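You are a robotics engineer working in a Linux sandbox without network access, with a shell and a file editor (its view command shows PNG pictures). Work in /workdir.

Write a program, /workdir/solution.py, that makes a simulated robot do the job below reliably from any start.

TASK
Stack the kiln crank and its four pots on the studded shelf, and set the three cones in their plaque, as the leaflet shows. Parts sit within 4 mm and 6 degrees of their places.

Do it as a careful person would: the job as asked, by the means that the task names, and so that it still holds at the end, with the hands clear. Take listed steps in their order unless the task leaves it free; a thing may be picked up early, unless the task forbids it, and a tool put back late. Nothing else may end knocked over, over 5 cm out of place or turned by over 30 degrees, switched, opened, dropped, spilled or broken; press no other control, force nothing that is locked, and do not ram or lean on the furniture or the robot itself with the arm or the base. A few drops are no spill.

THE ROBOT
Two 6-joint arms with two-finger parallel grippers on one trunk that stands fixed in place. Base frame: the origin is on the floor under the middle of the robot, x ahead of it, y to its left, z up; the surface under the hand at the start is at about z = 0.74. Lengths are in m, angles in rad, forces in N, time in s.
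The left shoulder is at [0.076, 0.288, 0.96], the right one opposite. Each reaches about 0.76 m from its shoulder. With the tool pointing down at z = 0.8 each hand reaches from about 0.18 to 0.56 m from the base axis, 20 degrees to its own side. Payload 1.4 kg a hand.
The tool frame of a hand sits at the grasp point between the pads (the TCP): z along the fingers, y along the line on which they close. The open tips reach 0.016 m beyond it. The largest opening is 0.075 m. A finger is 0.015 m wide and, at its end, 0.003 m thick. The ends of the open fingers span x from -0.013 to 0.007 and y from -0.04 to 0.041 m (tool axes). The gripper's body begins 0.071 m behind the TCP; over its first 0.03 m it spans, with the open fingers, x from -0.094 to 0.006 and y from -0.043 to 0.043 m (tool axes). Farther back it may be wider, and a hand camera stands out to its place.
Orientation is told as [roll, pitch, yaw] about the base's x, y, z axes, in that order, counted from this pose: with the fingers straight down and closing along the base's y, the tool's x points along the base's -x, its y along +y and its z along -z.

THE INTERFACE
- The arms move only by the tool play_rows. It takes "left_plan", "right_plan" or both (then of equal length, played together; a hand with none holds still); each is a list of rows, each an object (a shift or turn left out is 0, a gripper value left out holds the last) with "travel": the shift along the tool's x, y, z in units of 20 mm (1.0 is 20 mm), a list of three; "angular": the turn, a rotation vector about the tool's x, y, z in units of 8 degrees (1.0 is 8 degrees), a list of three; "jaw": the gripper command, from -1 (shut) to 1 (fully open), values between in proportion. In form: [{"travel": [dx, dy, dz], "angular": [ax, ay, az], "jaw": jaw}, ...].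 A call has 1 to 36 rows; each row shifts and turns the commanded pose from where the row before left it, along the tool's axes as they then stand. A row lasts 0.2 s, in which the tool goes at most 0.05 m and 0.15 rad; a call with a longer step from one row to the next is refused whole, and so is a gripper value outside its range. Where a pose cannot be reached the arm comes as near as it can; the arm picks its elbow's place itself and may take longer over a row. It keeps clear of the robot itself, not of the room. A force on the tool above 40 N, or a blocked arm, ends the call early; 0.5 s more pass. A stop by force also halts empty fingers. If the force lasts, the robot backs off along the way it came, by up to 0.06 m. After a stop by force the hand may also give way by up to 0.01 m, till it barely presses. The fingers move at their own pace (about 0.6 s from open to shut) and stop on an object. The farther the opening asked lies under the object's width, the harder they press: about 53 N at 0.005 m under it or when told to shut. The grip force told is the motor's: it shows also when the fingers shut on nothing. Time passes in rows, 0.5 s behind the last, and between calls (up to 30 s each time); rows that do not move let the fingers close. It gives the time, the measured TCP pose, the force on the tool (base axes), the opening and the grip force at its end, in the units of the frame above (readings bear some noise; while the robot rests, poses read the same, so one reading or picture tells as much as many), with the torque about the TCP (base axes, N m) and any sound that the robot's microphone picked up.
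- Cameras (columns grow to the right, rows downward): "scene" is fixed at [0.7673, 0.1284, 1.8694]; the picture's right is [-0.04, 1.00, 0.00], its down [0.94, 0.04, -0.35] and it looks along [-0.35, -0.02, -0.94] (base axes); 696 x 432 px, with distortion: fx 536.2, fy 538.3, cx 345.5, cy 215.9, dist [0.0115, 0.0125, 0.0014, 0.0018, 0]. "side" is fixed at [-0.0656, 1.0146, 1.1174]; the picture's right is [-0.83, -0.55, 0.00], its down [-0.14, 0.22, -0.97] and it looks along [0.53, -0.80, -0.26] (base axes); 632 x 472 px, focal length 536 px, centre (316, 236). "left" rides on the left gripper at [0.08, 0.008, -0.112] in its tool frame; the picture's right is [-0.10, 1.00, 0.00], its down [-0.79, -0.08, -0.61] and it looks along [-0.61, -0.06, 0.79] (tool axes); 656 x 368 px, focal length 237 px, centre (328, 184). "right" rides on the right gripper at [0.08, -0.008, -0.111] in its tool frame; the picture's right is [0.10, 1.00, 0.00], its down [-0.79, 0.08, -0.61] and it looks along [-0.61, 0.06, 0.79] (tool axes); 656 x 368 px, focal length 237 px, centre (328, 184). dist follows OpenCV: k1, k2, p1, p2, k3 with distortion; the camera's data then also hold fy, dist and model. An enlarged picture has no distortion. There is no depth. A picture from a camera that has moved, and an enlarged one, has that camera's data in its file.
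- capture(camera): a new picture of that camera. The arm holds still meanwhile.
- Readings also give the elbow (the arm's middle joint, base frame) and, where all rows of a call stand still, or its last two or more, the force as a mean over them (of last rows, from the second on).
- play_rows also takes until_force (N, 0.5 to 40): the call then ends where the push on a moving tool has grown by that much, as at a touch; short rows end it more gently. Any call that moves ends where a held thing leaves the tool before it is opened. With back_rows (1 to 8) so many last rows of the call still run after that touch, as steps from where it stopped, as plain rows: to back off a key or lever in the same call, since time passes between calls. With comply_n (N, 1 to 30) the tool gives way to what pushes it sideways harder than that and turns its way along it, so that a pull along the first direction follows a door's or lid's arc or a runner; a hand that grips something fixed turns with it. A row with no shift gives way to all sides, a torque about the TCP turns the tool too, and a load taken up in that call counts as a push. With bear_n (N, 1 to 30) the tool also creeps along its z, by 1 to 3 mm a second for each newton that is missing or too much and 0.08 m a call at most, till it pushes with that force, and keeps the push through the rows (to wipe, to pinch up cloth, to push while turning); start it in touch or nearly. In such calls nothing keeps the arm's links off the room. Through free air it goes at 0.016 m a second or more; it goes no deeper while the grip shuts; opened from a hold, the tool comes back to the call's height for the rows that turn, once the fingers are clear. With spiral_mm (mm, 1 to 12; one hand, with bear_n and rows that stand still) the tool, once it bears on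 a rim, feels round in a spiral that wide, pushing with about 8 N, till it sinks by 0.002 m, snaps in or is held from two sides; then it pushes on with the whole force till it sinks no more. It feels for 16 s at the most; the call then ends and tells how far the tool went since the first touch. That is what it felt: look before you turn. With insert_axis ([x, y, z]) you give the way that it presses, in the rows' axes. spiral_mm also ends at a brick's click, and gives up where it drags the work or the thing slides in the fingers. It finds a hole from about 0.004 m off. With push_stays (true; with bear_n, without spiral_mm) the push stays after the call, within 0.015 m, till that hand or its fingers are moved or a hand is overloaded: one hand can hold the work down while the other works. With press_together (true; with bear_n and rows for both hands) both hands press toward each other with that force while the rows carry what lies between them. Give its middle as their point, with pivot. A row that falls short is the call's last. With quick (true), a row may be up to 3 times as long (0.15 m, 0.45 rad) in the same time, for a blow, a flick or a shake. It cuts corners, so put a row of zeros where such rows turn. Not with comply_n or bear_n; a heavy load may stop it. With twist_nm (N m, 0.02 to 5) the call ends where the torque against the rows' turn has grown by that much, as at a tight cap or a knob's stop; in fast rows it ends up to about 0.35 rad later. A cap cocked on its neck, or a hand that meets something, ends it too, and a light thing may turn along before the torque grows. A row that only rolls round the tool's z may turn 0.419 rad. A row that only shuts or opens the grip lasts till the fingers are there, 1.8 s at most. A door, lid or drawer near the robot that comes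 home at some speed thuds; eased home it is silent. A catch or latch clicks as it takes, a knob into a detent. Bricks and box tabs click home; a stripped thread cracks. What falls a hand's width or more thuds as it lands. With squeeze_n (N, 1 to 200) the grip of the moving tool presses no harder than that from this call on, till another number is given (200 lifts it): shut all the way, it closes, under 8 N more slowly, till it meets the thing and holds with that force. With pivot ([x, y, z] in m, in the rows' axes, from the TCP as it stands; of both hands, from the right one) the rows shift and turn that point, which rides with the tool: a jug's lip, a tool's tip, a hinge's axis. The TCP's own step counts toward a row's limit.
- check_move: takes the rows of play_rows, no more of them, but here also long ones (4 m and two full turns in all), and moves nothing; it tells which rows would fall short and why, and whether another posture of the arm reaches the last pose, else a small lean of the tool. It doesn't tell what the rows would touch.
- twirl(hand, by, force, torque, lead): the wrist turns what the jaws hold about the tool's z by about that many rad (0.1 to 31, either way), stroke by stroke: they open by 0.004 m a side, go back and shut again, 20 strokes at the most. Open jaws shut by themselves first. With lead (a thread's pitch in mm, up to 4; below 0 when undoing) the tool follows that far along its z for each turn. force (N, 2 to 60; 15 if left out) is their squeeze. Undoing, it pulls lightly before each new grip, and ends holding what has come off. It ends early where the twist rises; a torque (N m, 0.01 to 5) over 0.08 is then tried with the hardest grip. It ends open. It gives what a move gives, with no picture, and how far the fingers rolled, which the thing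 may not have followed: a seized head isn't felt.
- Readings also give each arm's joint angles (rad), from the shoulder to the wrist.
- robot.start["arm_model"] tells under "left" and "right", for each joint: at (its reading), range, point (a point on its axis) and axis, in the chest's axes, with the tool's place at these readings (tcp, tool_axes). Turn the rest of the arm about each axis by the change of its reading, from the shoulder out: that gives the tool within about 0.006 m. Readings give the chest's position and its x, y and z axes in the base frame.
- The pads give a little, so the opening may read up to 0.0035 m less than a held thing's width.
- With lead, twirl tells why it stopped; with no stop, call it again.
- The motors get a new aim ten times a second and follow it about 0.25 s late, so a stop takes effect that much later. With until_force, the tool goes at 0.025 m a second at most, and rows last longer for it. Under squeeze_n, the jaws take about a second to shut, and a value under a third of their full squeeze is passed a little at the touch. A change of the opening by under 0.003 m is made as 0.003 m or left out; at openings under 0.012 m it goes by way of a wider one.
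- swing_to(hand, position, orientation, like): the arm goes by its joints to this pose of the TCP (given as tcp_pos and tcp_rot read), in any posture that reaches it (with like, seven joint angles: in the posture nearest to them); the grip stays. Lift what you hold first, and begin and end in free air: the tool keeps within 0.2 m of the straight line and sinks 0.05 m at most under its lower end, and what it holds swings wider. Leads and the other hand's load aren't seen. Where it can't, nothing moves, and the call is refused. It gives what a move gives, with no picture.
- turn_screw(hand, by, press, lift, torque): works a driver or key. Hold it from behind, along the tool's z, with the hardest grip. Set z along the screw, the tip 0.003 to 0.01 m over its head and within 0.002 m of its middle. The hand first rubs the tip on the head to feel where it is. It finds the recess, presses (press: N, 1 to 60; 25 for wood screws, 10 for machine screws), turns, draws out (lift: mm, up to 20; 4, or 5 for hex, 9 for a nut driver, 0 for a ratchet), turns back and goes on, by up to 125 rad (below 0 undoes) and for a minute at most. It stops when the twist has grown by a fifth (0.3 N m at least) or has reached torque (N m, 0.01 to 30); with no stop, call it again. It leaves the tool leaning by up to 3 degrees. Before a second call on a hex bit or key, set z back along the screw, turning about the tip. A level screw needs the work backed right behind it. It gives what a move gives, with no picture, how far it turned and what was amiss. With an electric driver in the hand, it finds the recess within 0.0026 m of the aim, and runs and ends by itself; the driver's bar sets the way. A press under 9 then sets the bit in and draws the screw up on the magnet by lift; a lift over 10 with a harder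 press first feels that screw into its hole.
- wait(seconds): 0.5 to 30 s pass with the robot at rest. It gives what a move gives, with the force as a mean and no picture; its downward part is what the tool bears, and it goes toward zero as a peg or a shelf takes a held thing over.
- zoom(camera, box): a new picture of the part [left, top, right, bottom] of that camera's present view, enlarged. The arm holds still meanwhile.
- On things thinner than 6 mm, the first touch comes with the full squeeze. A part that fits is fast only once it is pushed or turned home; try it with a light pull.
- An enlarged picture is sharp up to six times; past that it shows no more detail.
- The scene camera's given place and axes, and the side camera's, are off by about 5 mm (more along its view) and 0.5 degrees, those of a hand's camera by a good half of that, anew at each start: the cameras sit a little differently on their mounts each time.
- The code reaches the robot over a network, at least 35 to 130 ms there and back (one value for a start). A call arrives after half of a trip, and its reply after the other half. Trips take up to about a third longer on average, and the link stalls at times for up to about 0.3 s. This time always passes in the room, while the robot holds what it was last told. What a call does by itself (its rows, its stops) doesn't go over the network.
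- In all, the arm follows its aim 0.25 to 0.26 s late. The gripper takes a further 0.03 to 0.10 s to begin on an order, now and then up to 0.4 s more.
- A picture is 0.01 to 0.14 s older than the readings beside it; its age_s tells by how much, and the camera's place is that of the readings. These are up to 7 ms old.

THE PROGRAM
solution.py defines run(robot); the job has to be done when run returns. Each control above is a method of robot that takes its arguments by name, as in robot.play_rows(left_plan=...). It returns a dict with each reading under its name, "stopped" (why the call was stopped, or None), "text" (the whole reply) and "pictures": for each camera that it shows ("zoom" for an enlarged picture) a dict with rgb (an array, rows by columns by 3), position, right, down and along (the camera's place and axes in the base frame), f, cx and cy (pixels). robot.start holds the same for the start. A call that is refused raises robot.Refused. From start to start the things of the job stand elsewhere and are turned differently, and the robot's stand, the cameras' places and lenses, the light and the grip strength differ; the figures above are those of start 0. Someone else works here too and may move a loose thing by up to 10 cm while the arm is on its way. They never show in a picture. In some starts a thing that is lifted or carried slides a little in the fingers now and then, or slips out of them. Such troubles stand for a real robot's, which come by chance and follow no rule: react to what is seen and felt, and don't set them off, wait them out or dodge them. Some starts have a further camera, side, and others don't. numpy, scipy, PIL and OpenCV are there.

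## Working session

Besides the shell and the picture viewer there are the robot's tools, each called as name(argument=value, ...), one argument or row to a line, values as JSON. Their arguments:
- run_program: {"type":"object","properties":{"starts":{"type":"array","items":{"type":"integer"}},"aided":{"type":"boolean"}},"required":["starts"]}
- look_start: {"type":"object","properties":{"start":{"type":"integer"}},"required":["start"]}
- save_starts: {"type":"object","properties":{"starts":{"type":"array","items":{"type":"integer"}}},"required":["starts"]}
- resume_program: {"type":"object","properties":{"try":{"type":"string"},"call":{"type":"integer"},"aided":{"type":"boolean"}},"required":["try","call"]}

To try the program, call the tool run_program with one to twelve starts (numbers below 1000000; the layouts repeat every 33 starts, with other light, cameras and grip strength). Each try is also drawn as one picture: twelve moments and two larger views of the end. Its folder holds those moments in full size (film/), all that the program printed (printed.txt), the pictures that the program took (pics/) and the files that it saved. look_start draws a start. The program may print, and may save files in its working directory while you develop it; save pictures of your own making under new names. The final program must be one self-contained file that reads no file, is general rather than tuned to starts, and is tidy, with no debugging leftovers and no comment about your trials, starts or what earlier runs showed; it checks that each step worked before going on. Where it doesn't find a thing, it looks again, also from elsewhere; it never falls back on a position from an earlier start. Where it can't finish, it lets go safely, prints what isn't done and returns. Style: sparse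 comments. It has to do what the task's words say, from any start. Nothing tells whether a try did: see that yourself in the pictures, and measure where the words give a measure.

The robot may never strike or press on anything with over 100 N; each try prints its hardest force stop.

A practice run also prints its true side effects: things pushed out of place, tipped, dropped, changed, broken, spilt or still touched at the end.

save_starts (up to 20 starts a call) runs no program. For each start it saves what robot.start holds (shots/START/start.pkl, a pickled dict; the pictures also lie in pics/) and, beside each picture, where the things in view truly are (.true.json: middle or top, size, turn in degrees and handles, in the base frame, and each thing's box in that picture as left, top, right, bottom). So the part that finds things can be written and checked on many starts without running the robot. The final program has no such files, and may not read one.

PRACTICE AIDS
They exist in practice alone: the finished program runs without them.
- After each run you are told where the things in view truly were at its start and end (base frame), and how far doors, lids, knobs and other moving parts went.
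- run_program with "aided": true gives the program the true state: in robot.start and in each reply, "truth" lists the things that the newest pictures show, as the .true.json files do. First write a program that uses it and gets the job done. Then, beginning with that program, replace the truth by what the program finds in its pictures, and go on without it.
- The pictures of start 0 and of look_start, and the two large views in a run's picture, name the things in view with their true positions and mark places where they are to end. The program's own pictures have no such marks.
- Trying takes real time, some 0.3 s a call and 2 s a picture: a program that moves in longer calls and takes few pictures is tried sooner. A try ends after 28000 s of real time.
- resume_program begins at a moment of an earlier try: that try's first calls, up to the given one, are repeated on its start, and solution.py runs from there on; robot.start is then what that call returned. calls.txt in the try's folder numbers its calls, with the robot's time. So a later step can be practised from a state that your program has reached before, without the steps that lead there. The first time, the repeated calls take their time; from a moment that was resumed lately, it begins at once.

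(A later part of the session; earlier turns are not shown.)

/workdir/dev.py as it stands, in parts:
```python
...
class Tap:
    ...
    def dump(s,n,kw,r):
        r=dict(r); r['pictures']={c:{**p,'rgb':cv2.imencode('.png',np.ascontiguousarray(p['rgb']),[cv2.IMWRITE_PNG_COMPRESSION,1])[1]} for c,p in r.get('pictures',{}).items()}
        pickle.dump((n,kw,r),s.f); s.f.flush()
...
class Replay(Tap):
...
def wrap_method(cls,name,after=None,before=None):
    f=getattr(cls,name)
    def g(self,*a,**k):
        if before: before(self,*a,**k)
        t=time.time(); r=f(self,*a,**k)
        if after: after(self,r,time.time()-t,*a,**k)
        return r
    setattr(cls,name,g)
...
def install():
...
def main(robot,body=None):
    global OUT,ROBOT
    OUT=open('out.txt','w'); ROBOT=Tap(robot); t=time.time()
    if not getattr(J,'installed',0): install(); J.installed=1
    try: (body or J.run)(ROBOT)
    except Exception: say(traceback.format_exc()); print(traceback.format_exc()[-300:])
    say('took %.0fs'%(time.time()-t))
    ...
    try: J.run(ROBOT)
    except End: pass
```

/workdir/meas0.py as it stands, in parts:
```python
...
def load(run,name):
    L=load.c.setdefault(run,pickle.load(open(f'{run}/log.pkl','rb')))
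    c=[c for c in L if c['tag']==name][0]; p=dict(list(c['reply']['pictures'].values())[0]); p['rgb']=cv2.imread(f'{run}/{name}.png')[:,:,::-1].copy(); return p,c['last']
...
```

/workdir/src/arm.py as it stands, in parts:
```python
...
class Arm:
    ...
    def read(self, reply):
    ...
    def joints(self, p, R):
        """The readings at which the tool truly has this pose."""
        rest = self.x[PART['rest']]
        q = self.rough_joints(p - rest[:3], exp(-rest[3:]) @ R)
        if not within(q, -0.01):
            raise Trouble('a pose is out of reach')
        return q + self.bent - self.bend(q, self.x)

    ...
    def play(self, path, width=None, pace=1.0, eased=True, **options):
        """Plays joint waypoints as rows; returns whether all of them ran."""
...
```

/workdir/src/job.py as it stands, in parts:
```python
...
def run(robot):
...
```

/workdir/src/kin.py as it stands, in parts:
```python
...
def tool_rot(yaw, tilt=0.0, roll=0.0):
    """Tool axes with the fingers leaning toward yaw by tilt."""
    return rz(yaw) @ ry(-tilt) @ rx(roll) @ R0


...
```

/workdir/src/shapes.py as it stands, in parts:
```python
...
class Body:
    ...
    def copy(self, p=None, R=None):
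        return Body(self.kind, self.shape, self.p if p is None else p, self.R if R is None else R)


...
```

```bash
cd /workdir; cat > lag1.py <<'E'
import dev; from dev import *; import glob,io
# prints aim-q per play
rows=[]
def before(s,path,*a,**k): s.q0=s.q.copy(); s.aim0=s.aim.copy(); s.prev=(path[-2] if len(path)>1 else s.aim.copy())
def after(s,r,t,path,*a,**k):
    if len(path): rows.append((dev.ROBOT.n,s.hand,s.q.copy(),s.aim-s.aim0,s.aim-s.prev,s.q-s.q0,s.aim-s.q,s.held is not None))
dev.OUT=io.StringIO(); dev.ROBOT=Replay(glob.glob('/workdir/runs/%s*/log.pkl'%sys.argv[1])[0]); dev.VIZ=(44,48); install(); wrap_method(Arm,'play',after,before)
try: J.run(dev.ROBOT)
except (End,Trouble): pass
f=lambda v:' '.join('%5.0f'%x for x in np.clip(v*1000,-999,999))
for n,h,q,da,dl,dq,lag,held in rows: print('%3d'%n,h[0],'cmd',f(dl),'| moved',f(dq),'| lag',' '.join('%5.1f'%x for x in lag*1000))
E
python lag1.py 009
```

```text
  2 r cmd  -999   257   278  -335    -0    -0 | moved  -999  -313   101  -397    -1   354 | lag  -3.2   6.6  -2.9  -2.0  -3.4   0.2
  3 l cmd   999  -376   198  -430     3  -619 | moved   999  -371   194  -422     6  -619 | lag   4.4  -5.3   4.1  -8.0  -3.0   0.7
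 12 l cmd  -999   276   261  -238   -28   807 | moved  -999   268   264  -242   -30   809 | lag  -1.6   2.8   1.2  -3.5  -1.3  -0.9
 14 l cmd   169   653  -999   725    -1    53 | moved   165   643  -999   708    -5    47 | lag   2.7  12.8 -19.1  14.0   1.7   4.7
 16 l cmd   854  -393   684  -287    12  -999 | moved   852  -373   664  -274    17  -999 | lag   4.2  -7.3   1.1   0.8  -3.9  -8.6
 19 l cmd   999  -535   118  -201    18   792 | moved   999  -540   114  -196    17   780 | lag   0.4  -2.4   4.6  -3.8  -2.4   4.0
 21 r cmd    96   274   261  -234   -28   808 | moved   999   279   255  -237   -34   807 | lag   1.4   3.4   3.5  -3.3   2.0   1.5
 23 r cmd   391   242  -353    84    23    75 | moved   393   245  -355    83    21    74 | lag  -0.4   0.3   5.8  -2.5   4.1   3.1
 25 r cmd  -388  -278   404  -127    57  -999 | moved  -388  -278   411  -130    63  -999 | lag  -0.6  -0.3  -0.5   0.6  -2.2  -3.1
 27 r cmd    72   302   133  -999    42   851 | moved    70   293   135  -999    38   845 | lag   1.8   8.8  -2.1  -3.2   1.1   3.5
 30 r cmd     6    26     9   -29    -0     7 | moved     5    29     6   -26    -1     4 | lag   3.3   5.6   0.3  -6.3   1.5   6.4
 31 r cmd     0    28     2   -31     0     1 | moved     1    77     8   -86    -0     7 | lag   3.7  10.6   2.1 -15.5   1.8   2.9
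 34 r cmd    -2    17     4   -23    -0    -4 | moved    -1    19     2   -26     5     1 | lag   2.8   8.7   4.6 -13.0  -3.8  -2.3
 35 r cmd    -2    -2     3     3    -5    -5 | moved     0     1     4     1    -7    -6 | lag   1.0   5.6   3.1 -10.9  -2.0  -1.1
 36 r cmd    -2    -3    -1     2     1     0 | moved     0    -1    -0     4    -0     0 | lag  -0.7   3.2   2.0 -12.9  -0.4  -1.1
 37 r cmd    -2    -3    -1    -1     2     0 | moved     2     1     1   -10    -1    -0 | lag  -3.9  -0.6   0.2  -4.0   2.3  -0.7
 39 r cmd     0   -29    -6    37     0     0 | moved     1  -114    -3   143    -2    -1 | lag  -0.5  -8.3 -14.9   0.1   1.7   0.8
 42 r cmd   548   635  -865   197   -50   -43 | moved   545   460  -946   475   -50   -45 | lag   3.1  -3.5   7.4 -25.0  -0.7   1.8
 45 r cmd     4    26    -5   -26    -2    -0 | moved     8    49    -2   -46    -2     3 | lag   3.8  -2.6   2.2 -32.9  -3.1  -1.2
 46 r cmd     1     9    -4   -14    -2    -2 | moved     1     9    -6   -16    -2    -1 | lag   3.4  -2.5   4.1 -30.9  -3.5  -2.1
 49 r cmd    -0     0     2     4    -2    -2 | moved    -1     1     3    -8     0    -0 | lag   3.5  -2.6   2.6 -19.2  -6.5  -3.5
 50 r cmd    -0    -0    -1    11    -3    -2 | moved    -1     1     4     5    -7    -5 | lag   3.9  -4.0  -2.4 -13.8  -2.2   0.0
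 51 r cmd    -0    -1    -5     6     4     3 | moved    -1     0   -10     9     6     1 | lag   5.1  -5.8   3.1 -16.8  -4.4   1.8
 52 r cmd    -0    -2     5    -3    -2     2 | moved     2     0    -1     5    -3     0 | lag   3.0  -8.1   8.9 -24.9  -2.5   3.9
 55 r cmd    -1    11     2   -15     2     2 | moved    -1     5    -0    -8    -0    -0 | lag   2.7  -2.5  11.3 -31.7  -0.8   5.7
 56 r cmd    -1     8     3    -8     2     2 | moved     1     5     1   -16    -0    -0 | lag   1.1  -0.1  13.4 -23.8   1.2   7.6
 58 r cmd    -0   -19    -8    27     0     0 | moved     1   -51    -9    65     0     0 | lag   2.2  -8.6  -2.2   5.4  -1.8   2.4
 61 r cmd  -629  -745   838   554    15  -813 | moved  -626  -786   797   638    13  -808 | lag  -3.0  -7.6  10.2  -4.1   2.9  -4.9
 64 r cmd  -752   262   283  -311   -47   -97 | moved  -999  -240  -314   289   -51   733 | lag  -5.2   1.2  10.4 -10.8   2.5  -0.5
 67 l cmd    -1    57    47  -104     1     1 | moved  -999   493   238  -842    39   115 | lag   0.9   2.1   9.4 -10.7  -1.6  -2.1
 70 l cmd    -4    18    23   -39    -2    -2 | moved    -4    16    31   -49    -2    -2 | lag   0.8   3.8   1.3  -0.7  -1.9  -1.2
 71 l cmd    -0    23     6   -27    -0     0 | moved    -1    65    16   -74    -0     1 | lag   0.6   5.7   5.9  -9.9  -2.1  -2.0
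 74 l cmd    -0    11     7   -21    -0     1 | moved    -1    10     8   -18     0     0 | lag   1.1   6.6   5.8 -12.6  -2.8  -1.6
 76 l cmd     0   -21   -14    35     1     0 | moved    -3   -76   -34   138     3    -1 | lag   0.6  -7.6 -11.0  -1.6   2.5   0.0
```

View /workdir/tmp/v48.png

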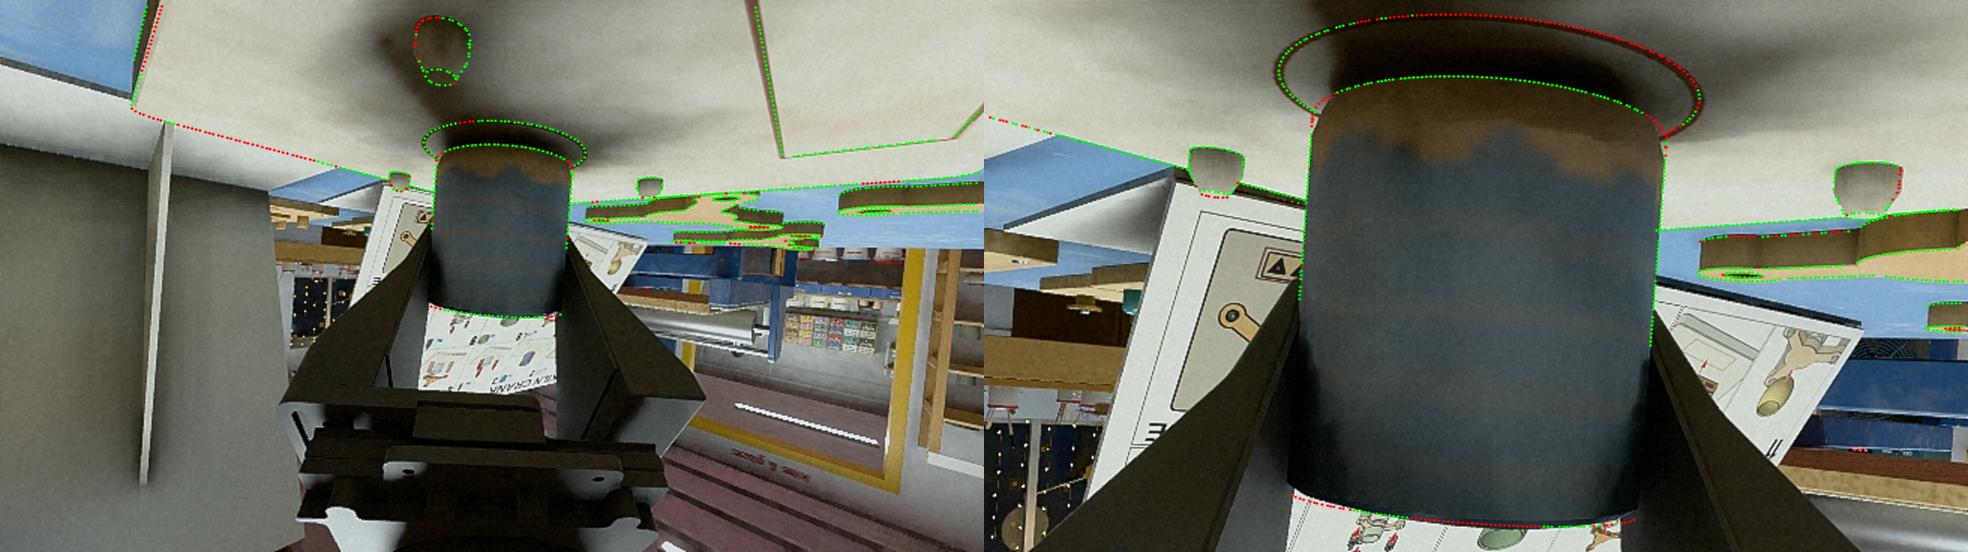

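```bash
cd /workdir; cat > solution.py <<'E'
import sys; sys.path.insert(0,'/workdir')
import dev
from dev import *
def body(robot):
    a=Arm(robot,'left'); rec=[]
    def do(tag,q=None,n=1,hold=0):
        q0=a.q.copy(); aim0=a.aim.copy()
        if q is None: a.read(robot.play_rows(left_plan=[{}]*n))
        elif n==0: a.play([q])
        else: a.play([aim0+(q-aim0)*k/n for k in range(1,n+1)]+[q]*hold,eased=False)
        rec.append((tag,aim0,a.aim.copy(),q0,a.q.copy(),a.force.copy()))
    for pose in ((np.array([0.5,0.2,0.9]),tool_rot(-0.2,0.5)),):
        q=a.joints(*pose); do('go',q,0)
        for i in range(6): do('idle')
        for i in range(3): do('idle8',None,8)
        for j in (0,1,2,3):
            for s in [1]*8+[-1]*8: do('j%d'%j,a.aim+s*0.002*np.eye(6)[j])
        for rep in range(3):
            for n in (1,3,8):
                for s in (-1,1):
                    p,R=fk('left',a.aim); do('z%d'%n,ik('left',p+s*0.012*UP,R),n)
        for s in [-1]*8+[1]*8+[-1]*8:
            p,R=fk('left',a.aim); do('zs',ik('left',p+s*0.003*UP,R),1)
    pickle.dump(rec,open('rec.pkl','wb'))
def run(robot): dev.main(robot,body)
E
```

```text
(no output)
```

run_program(
  starts=[0],
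  aided=true,
)

```text
start 0: the program ran to its end; ended at 107 s after 116 calls; force stops 0; side effects: none; picture: runs/010_start0/film.png
truly, at the start (base frame, m): studded kiln shelf middle [0.537, 0.138, 0.752], turned -92.0 degrees; blue sake cup middle [0.566, -0.202, 0.768], turned -83.0 degrees; tall crank pillar middle [0.627, -0.199, 0.785], turned 36.0 degrees; tall crank pillar middle [0.376, -0.079, 0.785], turned 167.0 degrees; tall crank pillar middle [0.359, -0.138, 0.785], turned -26.0 degrees; three-armed setter middle [0.394, 0.339, 0.746], turned -93.0 degrees; pink ramekin middle [0.534, -0.054, 0.755], turned -32.0 degrees; short crank pillar middle [0.306, 0.093, 0.77], turned 108.0 degrees; short crank pillar middle [0.636, -0.016, 0.77], turned 157.0 degrees; short crank pillar middle [0.468, -0.28, 0.77], turned -80.0 degrees; three-armed setter middle [0.564, 0.336, 0.746], turned -90.0 degrees; green ramekin middle [0.358, -0.235, 0.755], turned -145.0 degrees; short crank pillar middle [0.476, -0.144, 0.77], turned -18.0 degrees; short crank pillar middle [0.386, 0.114, 0.77], turned -47.0 degrees; short crank pillar middle [0.605, -0.118, 0.77], turned -39.0 degrees; three-armed setter middle [0.518, 0.539, 0.746], turned 27.0 degrees
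truly, at the end (base frame, m): studded kiln shelf middle [0.537, 0.138, 0.752], turned -92.0 degrees; blue sake cup middle [0.566, -0.202, 0.768], turned -83.0 degrees; tall crank pillar middle [0.627, -0.199, 0.785], turned 36.0 degrees; tall crank pillar middle [0.376, -0.079, 0.785], turned 167.0 degrees; tall crank pillar middle [0.359, -0.138, 0.785], turned -26.0 degrees; three-armed setter middle [0.394, 0.339, 0.746], turned -93.0 degrees; pink ramekin middle [0.534, -0.054, 0.755], turned -32.0 degrees; short crank pillar middle [0.306, 0.093, 0.77], turned 108.0 degrees; short crank pillar middle [0.636, -0.016, 0.77], turned 157.0 degrees; short crank pillar middle [0.468, -0.28, 0.77], turned -80.0 degrees; three-armed setter middle [0.564, 0.336, 0.746], turned -90.0 degrees; green ramekin middle [0.358, -0.235, 0.755], turned -145.0 degrees; short crank pillar middle [0.476, -0.144, 0.77], turned -18.0 degrees; short crank pillar middle [0.386, 0.114, 0.77], turned -47.0 degrees; short crank pillar middle [0.605, -0.118, 0.77], turned -39.0 degrees; three-armed setter middle [0.518, 0.539, 0.746], turned 27.0 degrees
```

```bash
cd /workdir; cat > lag2.py <<'E'
import pickle,sys,glob; from devlib import *
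R=pickle.load(open(glob.glob('runs/%s*/rec.pkl'%sys.argv[1])[0],'rb'))
f=lambda v:''.join('%5.1f'%x for x in v*1000)
for k,(tag,a0,a1,q0,q1,F) in enumerate(R):
    if tag in('j1','j2') : continue
    print('%-5s'%tag,'lag',f(a1-q1),'| err',f(fk('left',q1)[0]-fk('left',a1)[0]),'| d',f(fk('left',q1)[0]-fk('left',q0)[0]))
E
python lag2.py 010
```

```text
go    lag  -0.1  0.9  1.9 -3.3  3.9  1.2 | err  -0.3 -0.5  0.7 | d 178.3119.6-53.6
idle  lag   0.1  1.0  1.8 -3.1  3.9  1.1 | err  -0.3 -0.6  0.8 | d  -0.0 -0.1  0.0
idle  lag  -0.1  1.0  1.7 -3.1  3.9  1.2 | err  -0.3 -0.5  0.8 | d   0.0  0.1  0.0
idle  lag  -0.1  1.0  1.7 -3.1  3.9  1.2 | err  -0.3 -0.5  0.8 | d   0.0  0.0  0.0
idle  lag  -0.1  1.0  1.7 -3.1  3.9  1.2 | err  -0.3 -0.5  0.8 | d   0.0  0.0  0.0
idle  lag  -0.1  0.9  1.9 -3.3  3.9  1.2 | err  -0.3 -0.5  0.7 | d   0.0 -0.0 -0.0
idle  lag  -0.1  0.9  1.9 -3.3  3.9  1.2 | err  -0.3 -0.5  0.7 | d   0.0  0.0  0.0
idle8 lag   0.2  1.0  1.8 -3.3  2.4  1.0 | err  -0.3 -0.4  0.7 | d   0.0  0.1 -0.0
idle8 lag   0.2  1.0  1.8 -3.3  2.4  1.0 | err  -0.3 -0.4  0.7 | d   0.0  0.0  0.0
idle8 lag   0.1  0.6  2.0 -3.0  2.4  1.0 | err  -0.2 -0.4  0.6 | d   0.1  0.0 -0.1
j0    lag   1.8  0.3  0.5 -3.0  3.2  3.1 | err  -0.8 -1.1  0.0 | d  -0.4  0.2 -0.6
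j0    lag   0.6  0.2  1.2 -3.2  1.4 -1.7 | err  -0.5 -0.5  0.2 | d   0.5  1.5  0.2
j0    lag  -0.2  1.1  0.1 -3.3  3.7  0.4 | err  -0.8 -0.3  0.2 | d  -0.1  1.1  0.0
j0    lag  -0.3  1.5 -0.3 -2.3  3.7  0.6 | err  -0.6 -0.3  0.4 | d   0.3  0.9  0.1
j0    lag   2.4  1.4 -0.2 -2.3  2.0 -0.1 | err  -0.8 -1.3  0.4 | d   0.0 -0.1 -0.0
j0    lag   2.5  0.8  0.3 -2.0  2.1  0.1 | err  -0.6 -1.4  0.3 | d   0.4  0.8 -0.1
j0    lag   1.9  1.2  0.4 -2.4  2.0 -2.2 | err  -0.6 -1.2  0.5 | d   0.2  1.1  0.2
j0    lag   2.3  0.9  0.8 -2.2  1.9 -2.4 | err  -0.5 -1.4  0.5 | d   0.3  0.7 -0.0
j0    lag   0.5  0.6 -0.1 -1.1  1.8 -2.6 | err  -0.4 -0.6  0.2 | d  -0.0 -0.1 -0.3
j0    lag   0.2  1.3 -1.2 -1.0  2.6 -2.0 | err  -0.6 -0.5  0.1 | d  -0.5 -0.8 -0.1
j0    lag  -2.0  1.0 -1.2 -1.0  2.5 -2.3 | err  -0.4  0.5 -0.0 | d   0.0  0.1 -0.1
j0    lag  -2.3  0.7 -0.4 -1.3  2.1 -2.0 | err  -0.2  0.7  0.1 | d  -0.0 -0.7  0.1
j0    lag  -3.4  0.7 -0.5 -1.3  1.9 -2.7 | err  -0.1  1.2  0.1 | d  -0.1 -0.4  0.0
j0    lag  -3.5  0.6 -0.3 -1.3  4.4  1.4 | err  -0.2  1.0  0.1 | d  -0.2 -1.1 -0.0
j0    lag  -2.1  0.4 -0.4 -0.7  3.4 -0.2 | err  -0.2  0.5 -0.0 | d  -0.2 -1.4 -0.1
j0    lag  -4.3  0.6  0.1 -1.4  3.7 -0.1 | err   0.0  1.3  0.2 | d   0.0 -0.0  0.2
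j3    lag  -0.4 -2.7  2.4 -3.5 -1.8 -0.0 | err  -0.1  0.5 -0.7 | d   0.8  0.4  0.8
j3    lag  -0.5 -2.4  1.5  0.5 -1.8  0.0 | err   0.5  0.4 -0.5 | d   0.2 -0.0  0.0
j3    lag  -0.2 -1.5 -1.2  1.1 -1.8 -0.2 | err  -0.1  0.4 -1.0 | d  -1.1  0.1 -0.6
j3    lag  -0.3 -1.5 -1.2  1.7 -1.8 -0.2 | err   0.0  0.4 -0.9 | d  -0.3  0.1 -0.1
j3    lag  -0.3 -1.5 -1.2  3.7 -1.8 -0.2 | err   0.5  0.3 -0.8 | d   0.0  0.0  0.0
j3    lag   1.6  0.0 -8.2  5.4 -1.7 -0.2 | err  -1.3 -0.2 -2.2 | d  -2.2 -0.4 -1.6
j3    lag   0.5  0.3 -8.2  7.2 -1.5  0.6 | err  -0.7  0.2 -2.0 | d   0.1  0.5  0.1
j3    lag   1.7  1.2 -8.9  5.7 -1.7 -0.4 | err  -1.3 -0.2 -1.9 | d  -1.1 -0.3 -0.1
j3    lag   0.4  0.8 -8.4  3.9 -1.8 -0.7 | err  -1.5  0.4 -2.1 | d   0.3  0.5 -0.0
j3    lag   0.4  0.8 -8.4  1.9 -1.8 -1.0 | err  -1.9  0.5 -2.2 | d  -0.0 -0.0 -0.0
j3    lag  -0.9 -0.1 -1.6 -2.6 -1.6  0.2 | err  -0.9  0.9 -0.8 | d   1.5  0.3  1.6
j3    lag  -0.1 -0.2 -0.4 -4.0 -1.8 -0.6 | err  -1.0  0.5 -0.5 | d   0.4 -0.5  0.4
j3    lag  -0.2  0.3 -4.8  4.7 -1.9 -0.2 | err  -0.2  0.4 -1.1 | d   1.2 -0.2 -0.4
j3    lag   0.7 -0.3 -4.4  3.1 -2.9 -1.0 | err  -0.6  0.2 -1.3 | d   0.1 -0.3 -0.1
j3    lag   0.3 -0.1 -4.4  0.9 -2.2 -0.8 | err  -1.0  0.4 -1.4 | d   0.0  0.1  0.1
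j3    lag  -0.6 -1.1  1.9 -3.4 -1.9  0.1 | err  -0.1  0.6 -0.1 | d   1.3  0.1  1.4
z1    lag   0.3  3.3  6.1 -7.0 -2.4 -0.6 | err   0.5  0.1  2.9 | d   0.7 -0.5 -9.0
z1    lag   1.4 -7.7  1.5 -3.2 -2.9 -1.6 | err  -0.8 -0.1 -3.1 | d  -1.3 -0.2  6.0
z3    lag   1.3  2.3  8.3 -7.2 -2.6 -1.4 | err   1.0 -0.5  3.1 | d   1.7 -0.4 -5.8
z3    lag   0.4 -8.3 -2.3 -0.7 -2.2 -0.9 | err  -1.3  0.4 -4.4 | d  -2.2  0.9  4.5
z8    lag   0.1  2.7  7.0 -8.4 -2.3 -0.5 | err   0.4  0.2  2.7 | d   1.7 -0.2 -4.8
z8    lag  -1.2 -6.9 -5.1  2.3 -2.2 -0.9 | err  -1.2  1.2 -4.4 | d  -1.6  0.9  4.8
z1    lag  -1.4  2.8  6.3 -2.9 -1.0 -0.6 | err   1.6  0.4  3.0 | d   2.7 -0.7 -4.6
z1    lag   0.2 -8.7 -2.5 -0.7 -2.1 -0.8 | err  -1.3  0.5 -4.6 | d  -2.9  0.1  4.4
z3    lag  -0.5  2.0  7.0 -5.9 -2.0 -0.1 | err   1.0  0.3  2.7 | d   2.4 -0.2 -4.7
z3    lag  -0.1 -8.1 -4.6  1.5 -1.9 -0.6 | err  -1.4  0.7 -4.9 | d  -2.4  0.3  4.5
z8    lag   0.0 -2.3  8.9 -4.1 -2.2 -0.5 | err   1.7 -0.1  1.6 | d   3.0 -0.7 -5.6
z8    lag   1.2 -7.4 -4.5  2.5 -2.3 -1.4 | err  -1.2  0.1 -4.4 | d  -2.9  0.1  6.0
z1    lag   1.4  1.6 11.9 -7.1 -2.0 -1.4 | err   1.9 -0.9  3.9 | d   3.1 -0.9 -3.6
z1    lag   0.5-10.1  1.7 -2.6 -2.2 -1.0 | err  -0.7  0.2 -4.0 | d  -2.6  1.1  4.0
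z3    lag   0.2  1.2  6.4 -6.3 -2.3 -0.6 | err   0.6  0.1  2.1 | d   1.3 -0.1 -5.9
z3    lag  -0.1 -7.5 -2.6 -0.7 -1.3 -0.5 | err  -1.3  0.5 -4.1 | d  -1.9  0.4  5.8
z8    lag   0.1 -0.8  9.9 -7.3 -2.3 -0.5 | err   1.3  0.0  2.2 | d   2.6 -0.5 -5.6
z8    lag   1.5 -8.5 -2.9  1.9 -2.4 -1.6 | err  -1.0 -0.1 -4.5 | d  -2.3 -0.2  5.3
zs    lag   0.6 -5.7  4.6 -4.3 -2.3 -1.0 | err   0.0  0.0 -1.4 | d   1.0  0.2  0.1
zs    lag   0.5 -1.8 -0.8 -2.9 -2.3 -0.9 | err  -1.0  0.3 -1.3 | d  -1.0  0.3 -2.9
zs    lag   0.2 -0.3  0.3 -4.2 -2.2 -0.7 | err  -0.8  0.4 -0.3 | d   0.2  0.1 -2.1
zs    lag   0.2  4.0  0.8 -5.5 -2.3 -0.6 | err  -0.7  0.4  1.6 | d   0.1 -0.0 -1.1
zs    lag   0.4  6.0  2.2 -5.7 -2.4 -0.7 | err  -0.2  0.2  2.8 | d   0.5 -0.2 -1.7
zs    lag   0.6  3.4  5.6 -7.6 -2.4 -0.9 | err   0.2  0.0  2.6 | d   0.4 -0.2 -3.2
zs    lag  -2.4  4.9  1.9 -5.9 -0.5  0.0 | err  -0.1  1.2  2.3 | d  -0.4  1.2 -3.4
zs    lag   0.4  3.0  5.4 -5.5 -2.4 -0.7 | err   0.7  0.0  2.5 | d   0.8 -1.2 -2.7
zs    lag   0.8 -0.5 -0.3  2.2 -2.5 -1.0 | err   0.4 -0.1 -0.2 | d  -0.3 -0.1  0.3
zs    lag   0.4 -5.0 -1.8  2.7 -2.3 -0.8 | err  -0.3  0.2 -2.5 | d  -0.6  0.3  0.6
zs    lag   0.3 -8.5 -3.4  0.6 -2.1 -0.8 | err  -1.5  0.5 -4.7 | d  -1.2  0.3  0.8
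zs    lag   1.3 -7.3 -1.5 -0.3 -1.8 -0.1 | err  -1.1 -0.1 -3.6 | d   0.4 -0.6  4.1
zs    lag   0.4-10.0 -1.0  0.3 -2.2 -0.9 | err  -0.9  0.3 -4.6 | d   0.2  0.4  2.0
zs    lag  -0.2 -9.2 -1.3  0.9 -1.9 -0.5 | err  -0.7  0.5 -4.3 | d   0.2  0.2  3.3
zs    lag   1.2-10.5  0.4  0.8 -2.4 -1.4 | err  -0.4 -0.2 -4.3 | d   0.3 -0.7  3.0
zs    lag  -0.5-12.8  3.4 -1.9 -1.8 -0.3 | err  -0.1  0.5 -4.6 | d   0.3  0.7  2.7
zs    lag  -1.3 -7.5  5.1 -5.4 -2.2 -0.8 | err   0.0  0.9 -2.0 | d   0.1  0.4 -0.4
zs    lag   0.5 -5.2  6.0 -4.9 -2.3 -0.9 | err   0.3  0.0 -0.7 | d   0.3 -0.9 -1.7
zs    lag  -0.4 -1.7  6.5 -6.0 -1.4 -0.2 | err   0.5  0.3  0.9 | d   0.2  0.3 -1.4
zs    lag   0.2  1.7  3.9 -7.9 -1.5 -0.6 | err  -0.5  0.2  1.4 | d  -1.1 -0.1 -2.5
zs    lag  -2.8  3.5  4.7 -5.8 -0.4  0.3 | err   0.6  1.2  2.6 | d   1.2  1.0 -1.8
zs    lag  -1.8  2.1  6.6 -8.2 -1.8  0.1 | err   0.6  1.0  2.4 | d  -0.1 -0.2 -3.2
zs    lag   1.2  4.0  5.1 -8.2 -2.5 -1.3 | err  -0.1 -0.2  2.7 | d  -0.6 -1.2 -2.7
zs    lag   0.6  4.4  6.0 -7.1 -2.5 -0.9 | err   0.6 -0.1  3.3 | d   0.7  0.1 -2.4
```

```bash
cd /workdir; cat > lag3.py <<'E'
import pickle,sys,glob; from devlib import *
from scipy.optimize import least_squares
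R=[r for r in pickle.load(open(glob.glob('runs/%s*/rec.pkl'%sys.argv[1])[0],'rb')) if not r[0].startswith(('idle','go'))]
a0,a1,q0,q1=(np.array([r[k] for r in R])*1000 for k in (1,2,3,4))
for j in range(6):
    res=lambda x:np.clip(q0[:,j],a1[:,j]-x[0]-x[1],a1[:,j]-x[0]+x[1])-q1[:,j]
    s=least_squares(res,[0,1.5]); print(j,s.x.round(1),'rms',s.fun.std().round(2),'carry-lag rms',((a1-q1)-(a0-q0))[:,j].std().round(2))
f=lambda v:''.join('%6.1f'%x for x in v)
for k,r in enumerate(R):
    if r[0] in('j1','j2'): print(r[0],'cmd',f((a1-a0)[k,1:4]),' moved',f((q1-q0)[k]),' lag',f((a1-q1)[k]))
E
python lag3.py 010
```

```text
0 [-1.2  2.1] rms 1.07 carry-lag rms 1.15
1 [-2.4  6.3] rms 1.43 carry-lag rms 4.18
2 [1.4 4.1] rms 2.61 carry-lag rms 4.89
3 [-1.7  3.9] rms 2.42 carry-lag rms 3.49
4 [0.3 2.3] rms 0.82 carry-lag rms 0.85
5 [-0.6  0.8] rms 0.76 carry-lag rms 0.91
j1 cmd    2.0   0.0   0.0  moved    0.2  -0.1   0.1   0.0  -0.0  -0.1  lag   -4.5   2.6   0.0  -1.4   3.7   0.1
j1 cmd    2.0   0.0   0.0  moved   -0.2   0.1  -0.1  -0.4   0.0   0.1  lag   -4.3   4.5   0.1  -1.0   3.7  -0.1
j1 cmd    2.0   0.0   0.0  moved   -0.5   0.2   0.2  -2.3   0.9   0.3  lag   -3.8   6.3  -0.2   1.2   2.8  -0.4
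j1 cmd    2.0   0.0   0.0  moved   -2.1   2.8   1.7   4.8   4.2  -1.2  lag   -1.7   5.5  -1.8  -3.5  -1.3   0.8
j1 cmd    2.0   0.0   0.0  moved   -0.7   1.2  -0.9  -1.7   0.4   0.5  lag   -1.0   6.3  -0.9  -1.8  -1.7   0.3
j1 cmd    2.0   0.0   0.0  moved    1.9   1.7   2.2  -0.5  -2.8   0.1  lag   -2.8   6.6  -3.1  -1.4   1.1   0.2
j1 cmd    2.0   0.0   0.0  moved   -1.7   2.3   0.1  -1.8   0.7  -0.2  lag   -1.1   6.3  -3.2   0.4   0.4   0.4
j1 cmd    2.0   0.0   0.0  moved    0.9   0.3   0.9  -2.5   0.3   0.8  lag   -2.0   8.0  -4.1   2.8   0.1  -0.4
j1 cmd   -2.0   0.0   0.0  moved   -0.8  -0.3   0.4   0.1  -0.3  -0.9  lag   -1.2   6.3  -4.5   2.7   0.4   0.5
j1 cmd   -2.0   0.0   0.0  moved    0.5   0.1  -1.4   2.3  -0.3  -0.3  lag   -1.7   4.2  -3.1   0.4   0.7   0.8
j1 cmd   -2.0   0.0   0.0  moved   -1.0  -0.5   0.4  -0.4   0.4   0.7  lag   -0.7   2.7  -3.5   0.9   0.3   0.1
j1 cmd   -2.0   0.0   0.0  moved    0.2   0.4  -0.3   0.5  -0.1  -0.1  lag   -0.9   0.3  -3.2   0.4   0.4   0.2
j1 cmd   -2.0   0.0   0.0  moved   -0.1   0.2  -4.8   3.4   0.0   0.1  lag   -0.8  -1.9   1.6  -3.0   0.3   0.2
j1 cmd   -2.0   0.0   0.0  moved   -1.0  -2.4   6.5  -9.2   2.3   0.7  lag    0.3  -1.5  -4.8   6.2  -2.0  -0.5
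j1 cmd   -2.0   0.0   0.0  moved    0.0   0.2   0.1  -0.2  -0.0   0.0  lag    0.3  -3.7  -4.9   6.4  -2.0  -0.5
j1 cmd   -2.0   0.0   0.0  moved   -0.2   0.4  -1.5   4.5   0.1   0.1  lag    0.4  -6.0  -3.4   1.8  -2.2  -0.6
j2 cmd    0.0   2.0   0.0  moved    1.0  -1.3   1.2  -1.3  -0.4  -0.7  lag   -0.6  -4.7  -2.6   3.1  -1.8   0.0
j2 cmd    0.0   2.0   0.0  moved   -1.6  -3.1   5.1  -2.4   0.6   1.3  lag    1.0  -1.5  -5.7   5.5  -2.4  -1.3
j2 cmd    0.0   2.0   0.0  moved    1.5   1.9  -1.5   2.8  -0.6  -1.2  lag   -0.5  -3.5  -2.2   2.7  -1.8  -0.0
j2 cmd    0.0   2.0   0.0  moved    0.4  -0.8   0.8  -0.6  -0.1  -0.3  lag   -0.9  -2.7  -1.0   3.3  -1.7   0.3
j2 cmd    0.0   2.0   0.0  moved    0.3   0.5   1.0  -1.8  -0.1  -0.2  lag   -1.1  -3.3  -0.0   5.1  -1.6   0.4
j2 cmd    0.0   2.0   0.0  moved    1.2   0.4   5.3  -0.7   0.1   0.7  lag   -2.3  -3.6  -3.3   5.8  -1.7  -0.2
j2 cmd    0.0   2.0   0.0  moved   -2.1  -1.1   0.2   0.6   0.0   0.1  lag   -0.2  -2.5  -1.5   5.3  -1.8  -0.3
j2 cmd    0.0   2.0   0.0  moved    0.0  -0.4   0.6   1.2  -0.0  -0.0  lag   -0.2  -2.1  -0.1   4.1  -1.7  -0.3
j2 cmd    0.0  -2.0   0.0  moved    1.6   0.1  -1.2   1.6   0.1   0.3  lag   -1.8  -2.1  -1.0   2.5  -1.8  -0.6
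j2 cmd    0.0  -2.0   0.0  moved   -1.1   0.3  -1.3   1.2  -0.2  -0.6  lag   -0.7  -2.4  -1.6   1.3  -1.6   0.1
j2 cmd    0.0  -2.0   0.0  moved   -0.6   0.1  -3.7   1.8   0.2   0.4  lag   -0.1  -2.5   0.1  -0.6  -1.8  -0.3
j2 cmd    0.0  -2.0   0.0  moved   -0.6  -0.0  -3.2   2.1   0.3   0.3  lag    0.4  -2.5   1.3  -2.6  -2.1  -0.7
j2 cmd    0.0  -2.0   0.0  moved    0.4  -1.1   0.2  -5.1  -0.2  -0.3  lag   -0.0  -1.4  -1.0   2.5  -1.9  -0.3
j2 cmd    0.0  -2.0   0.0  moved    0.2   0.4  -0.4   0.5  -0.0  -0.1  lag   -0.2  -1.7  -2.6   2.0  -1.9  -0.2
j2 cmd    0.0  -2.0   0.0  moved    0.7   0.6  -3.3   3.9  -0.9  -0.5  lag   -1.0  -2.4  -1.3  -1.9  -0.9   0.3
j2 cmd    0.0  -2.0   0.0  moved   -1.5  -0.0  -2.5   2.5  -0.1  -0.3  lag    0.6  -2.3  -0.9  -4.4  -0.8   0.7
```

```bash
cd /workdir; cat > /tmp/x.py <<'E'
import re
s=open('/workdir/dev.py').read()
s=s.replace("except End: pass","except (End,Trouble): pass")
open('/workdir/dev.py','w').write(s)
E
python /tmp/x.py; python dev.py 009 33 33 | tail -2
```

```text
[33]   look r [ 0.8 -0.1  0.1  1.2 -0.3 -2. ] 0.72/1143  blue [-0. -0.  0.  0.  0.  0.] 0.62/493 SUSPECT [('short', '0.28/62')] 1s
[34] END of replay play_rows play_rows
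```

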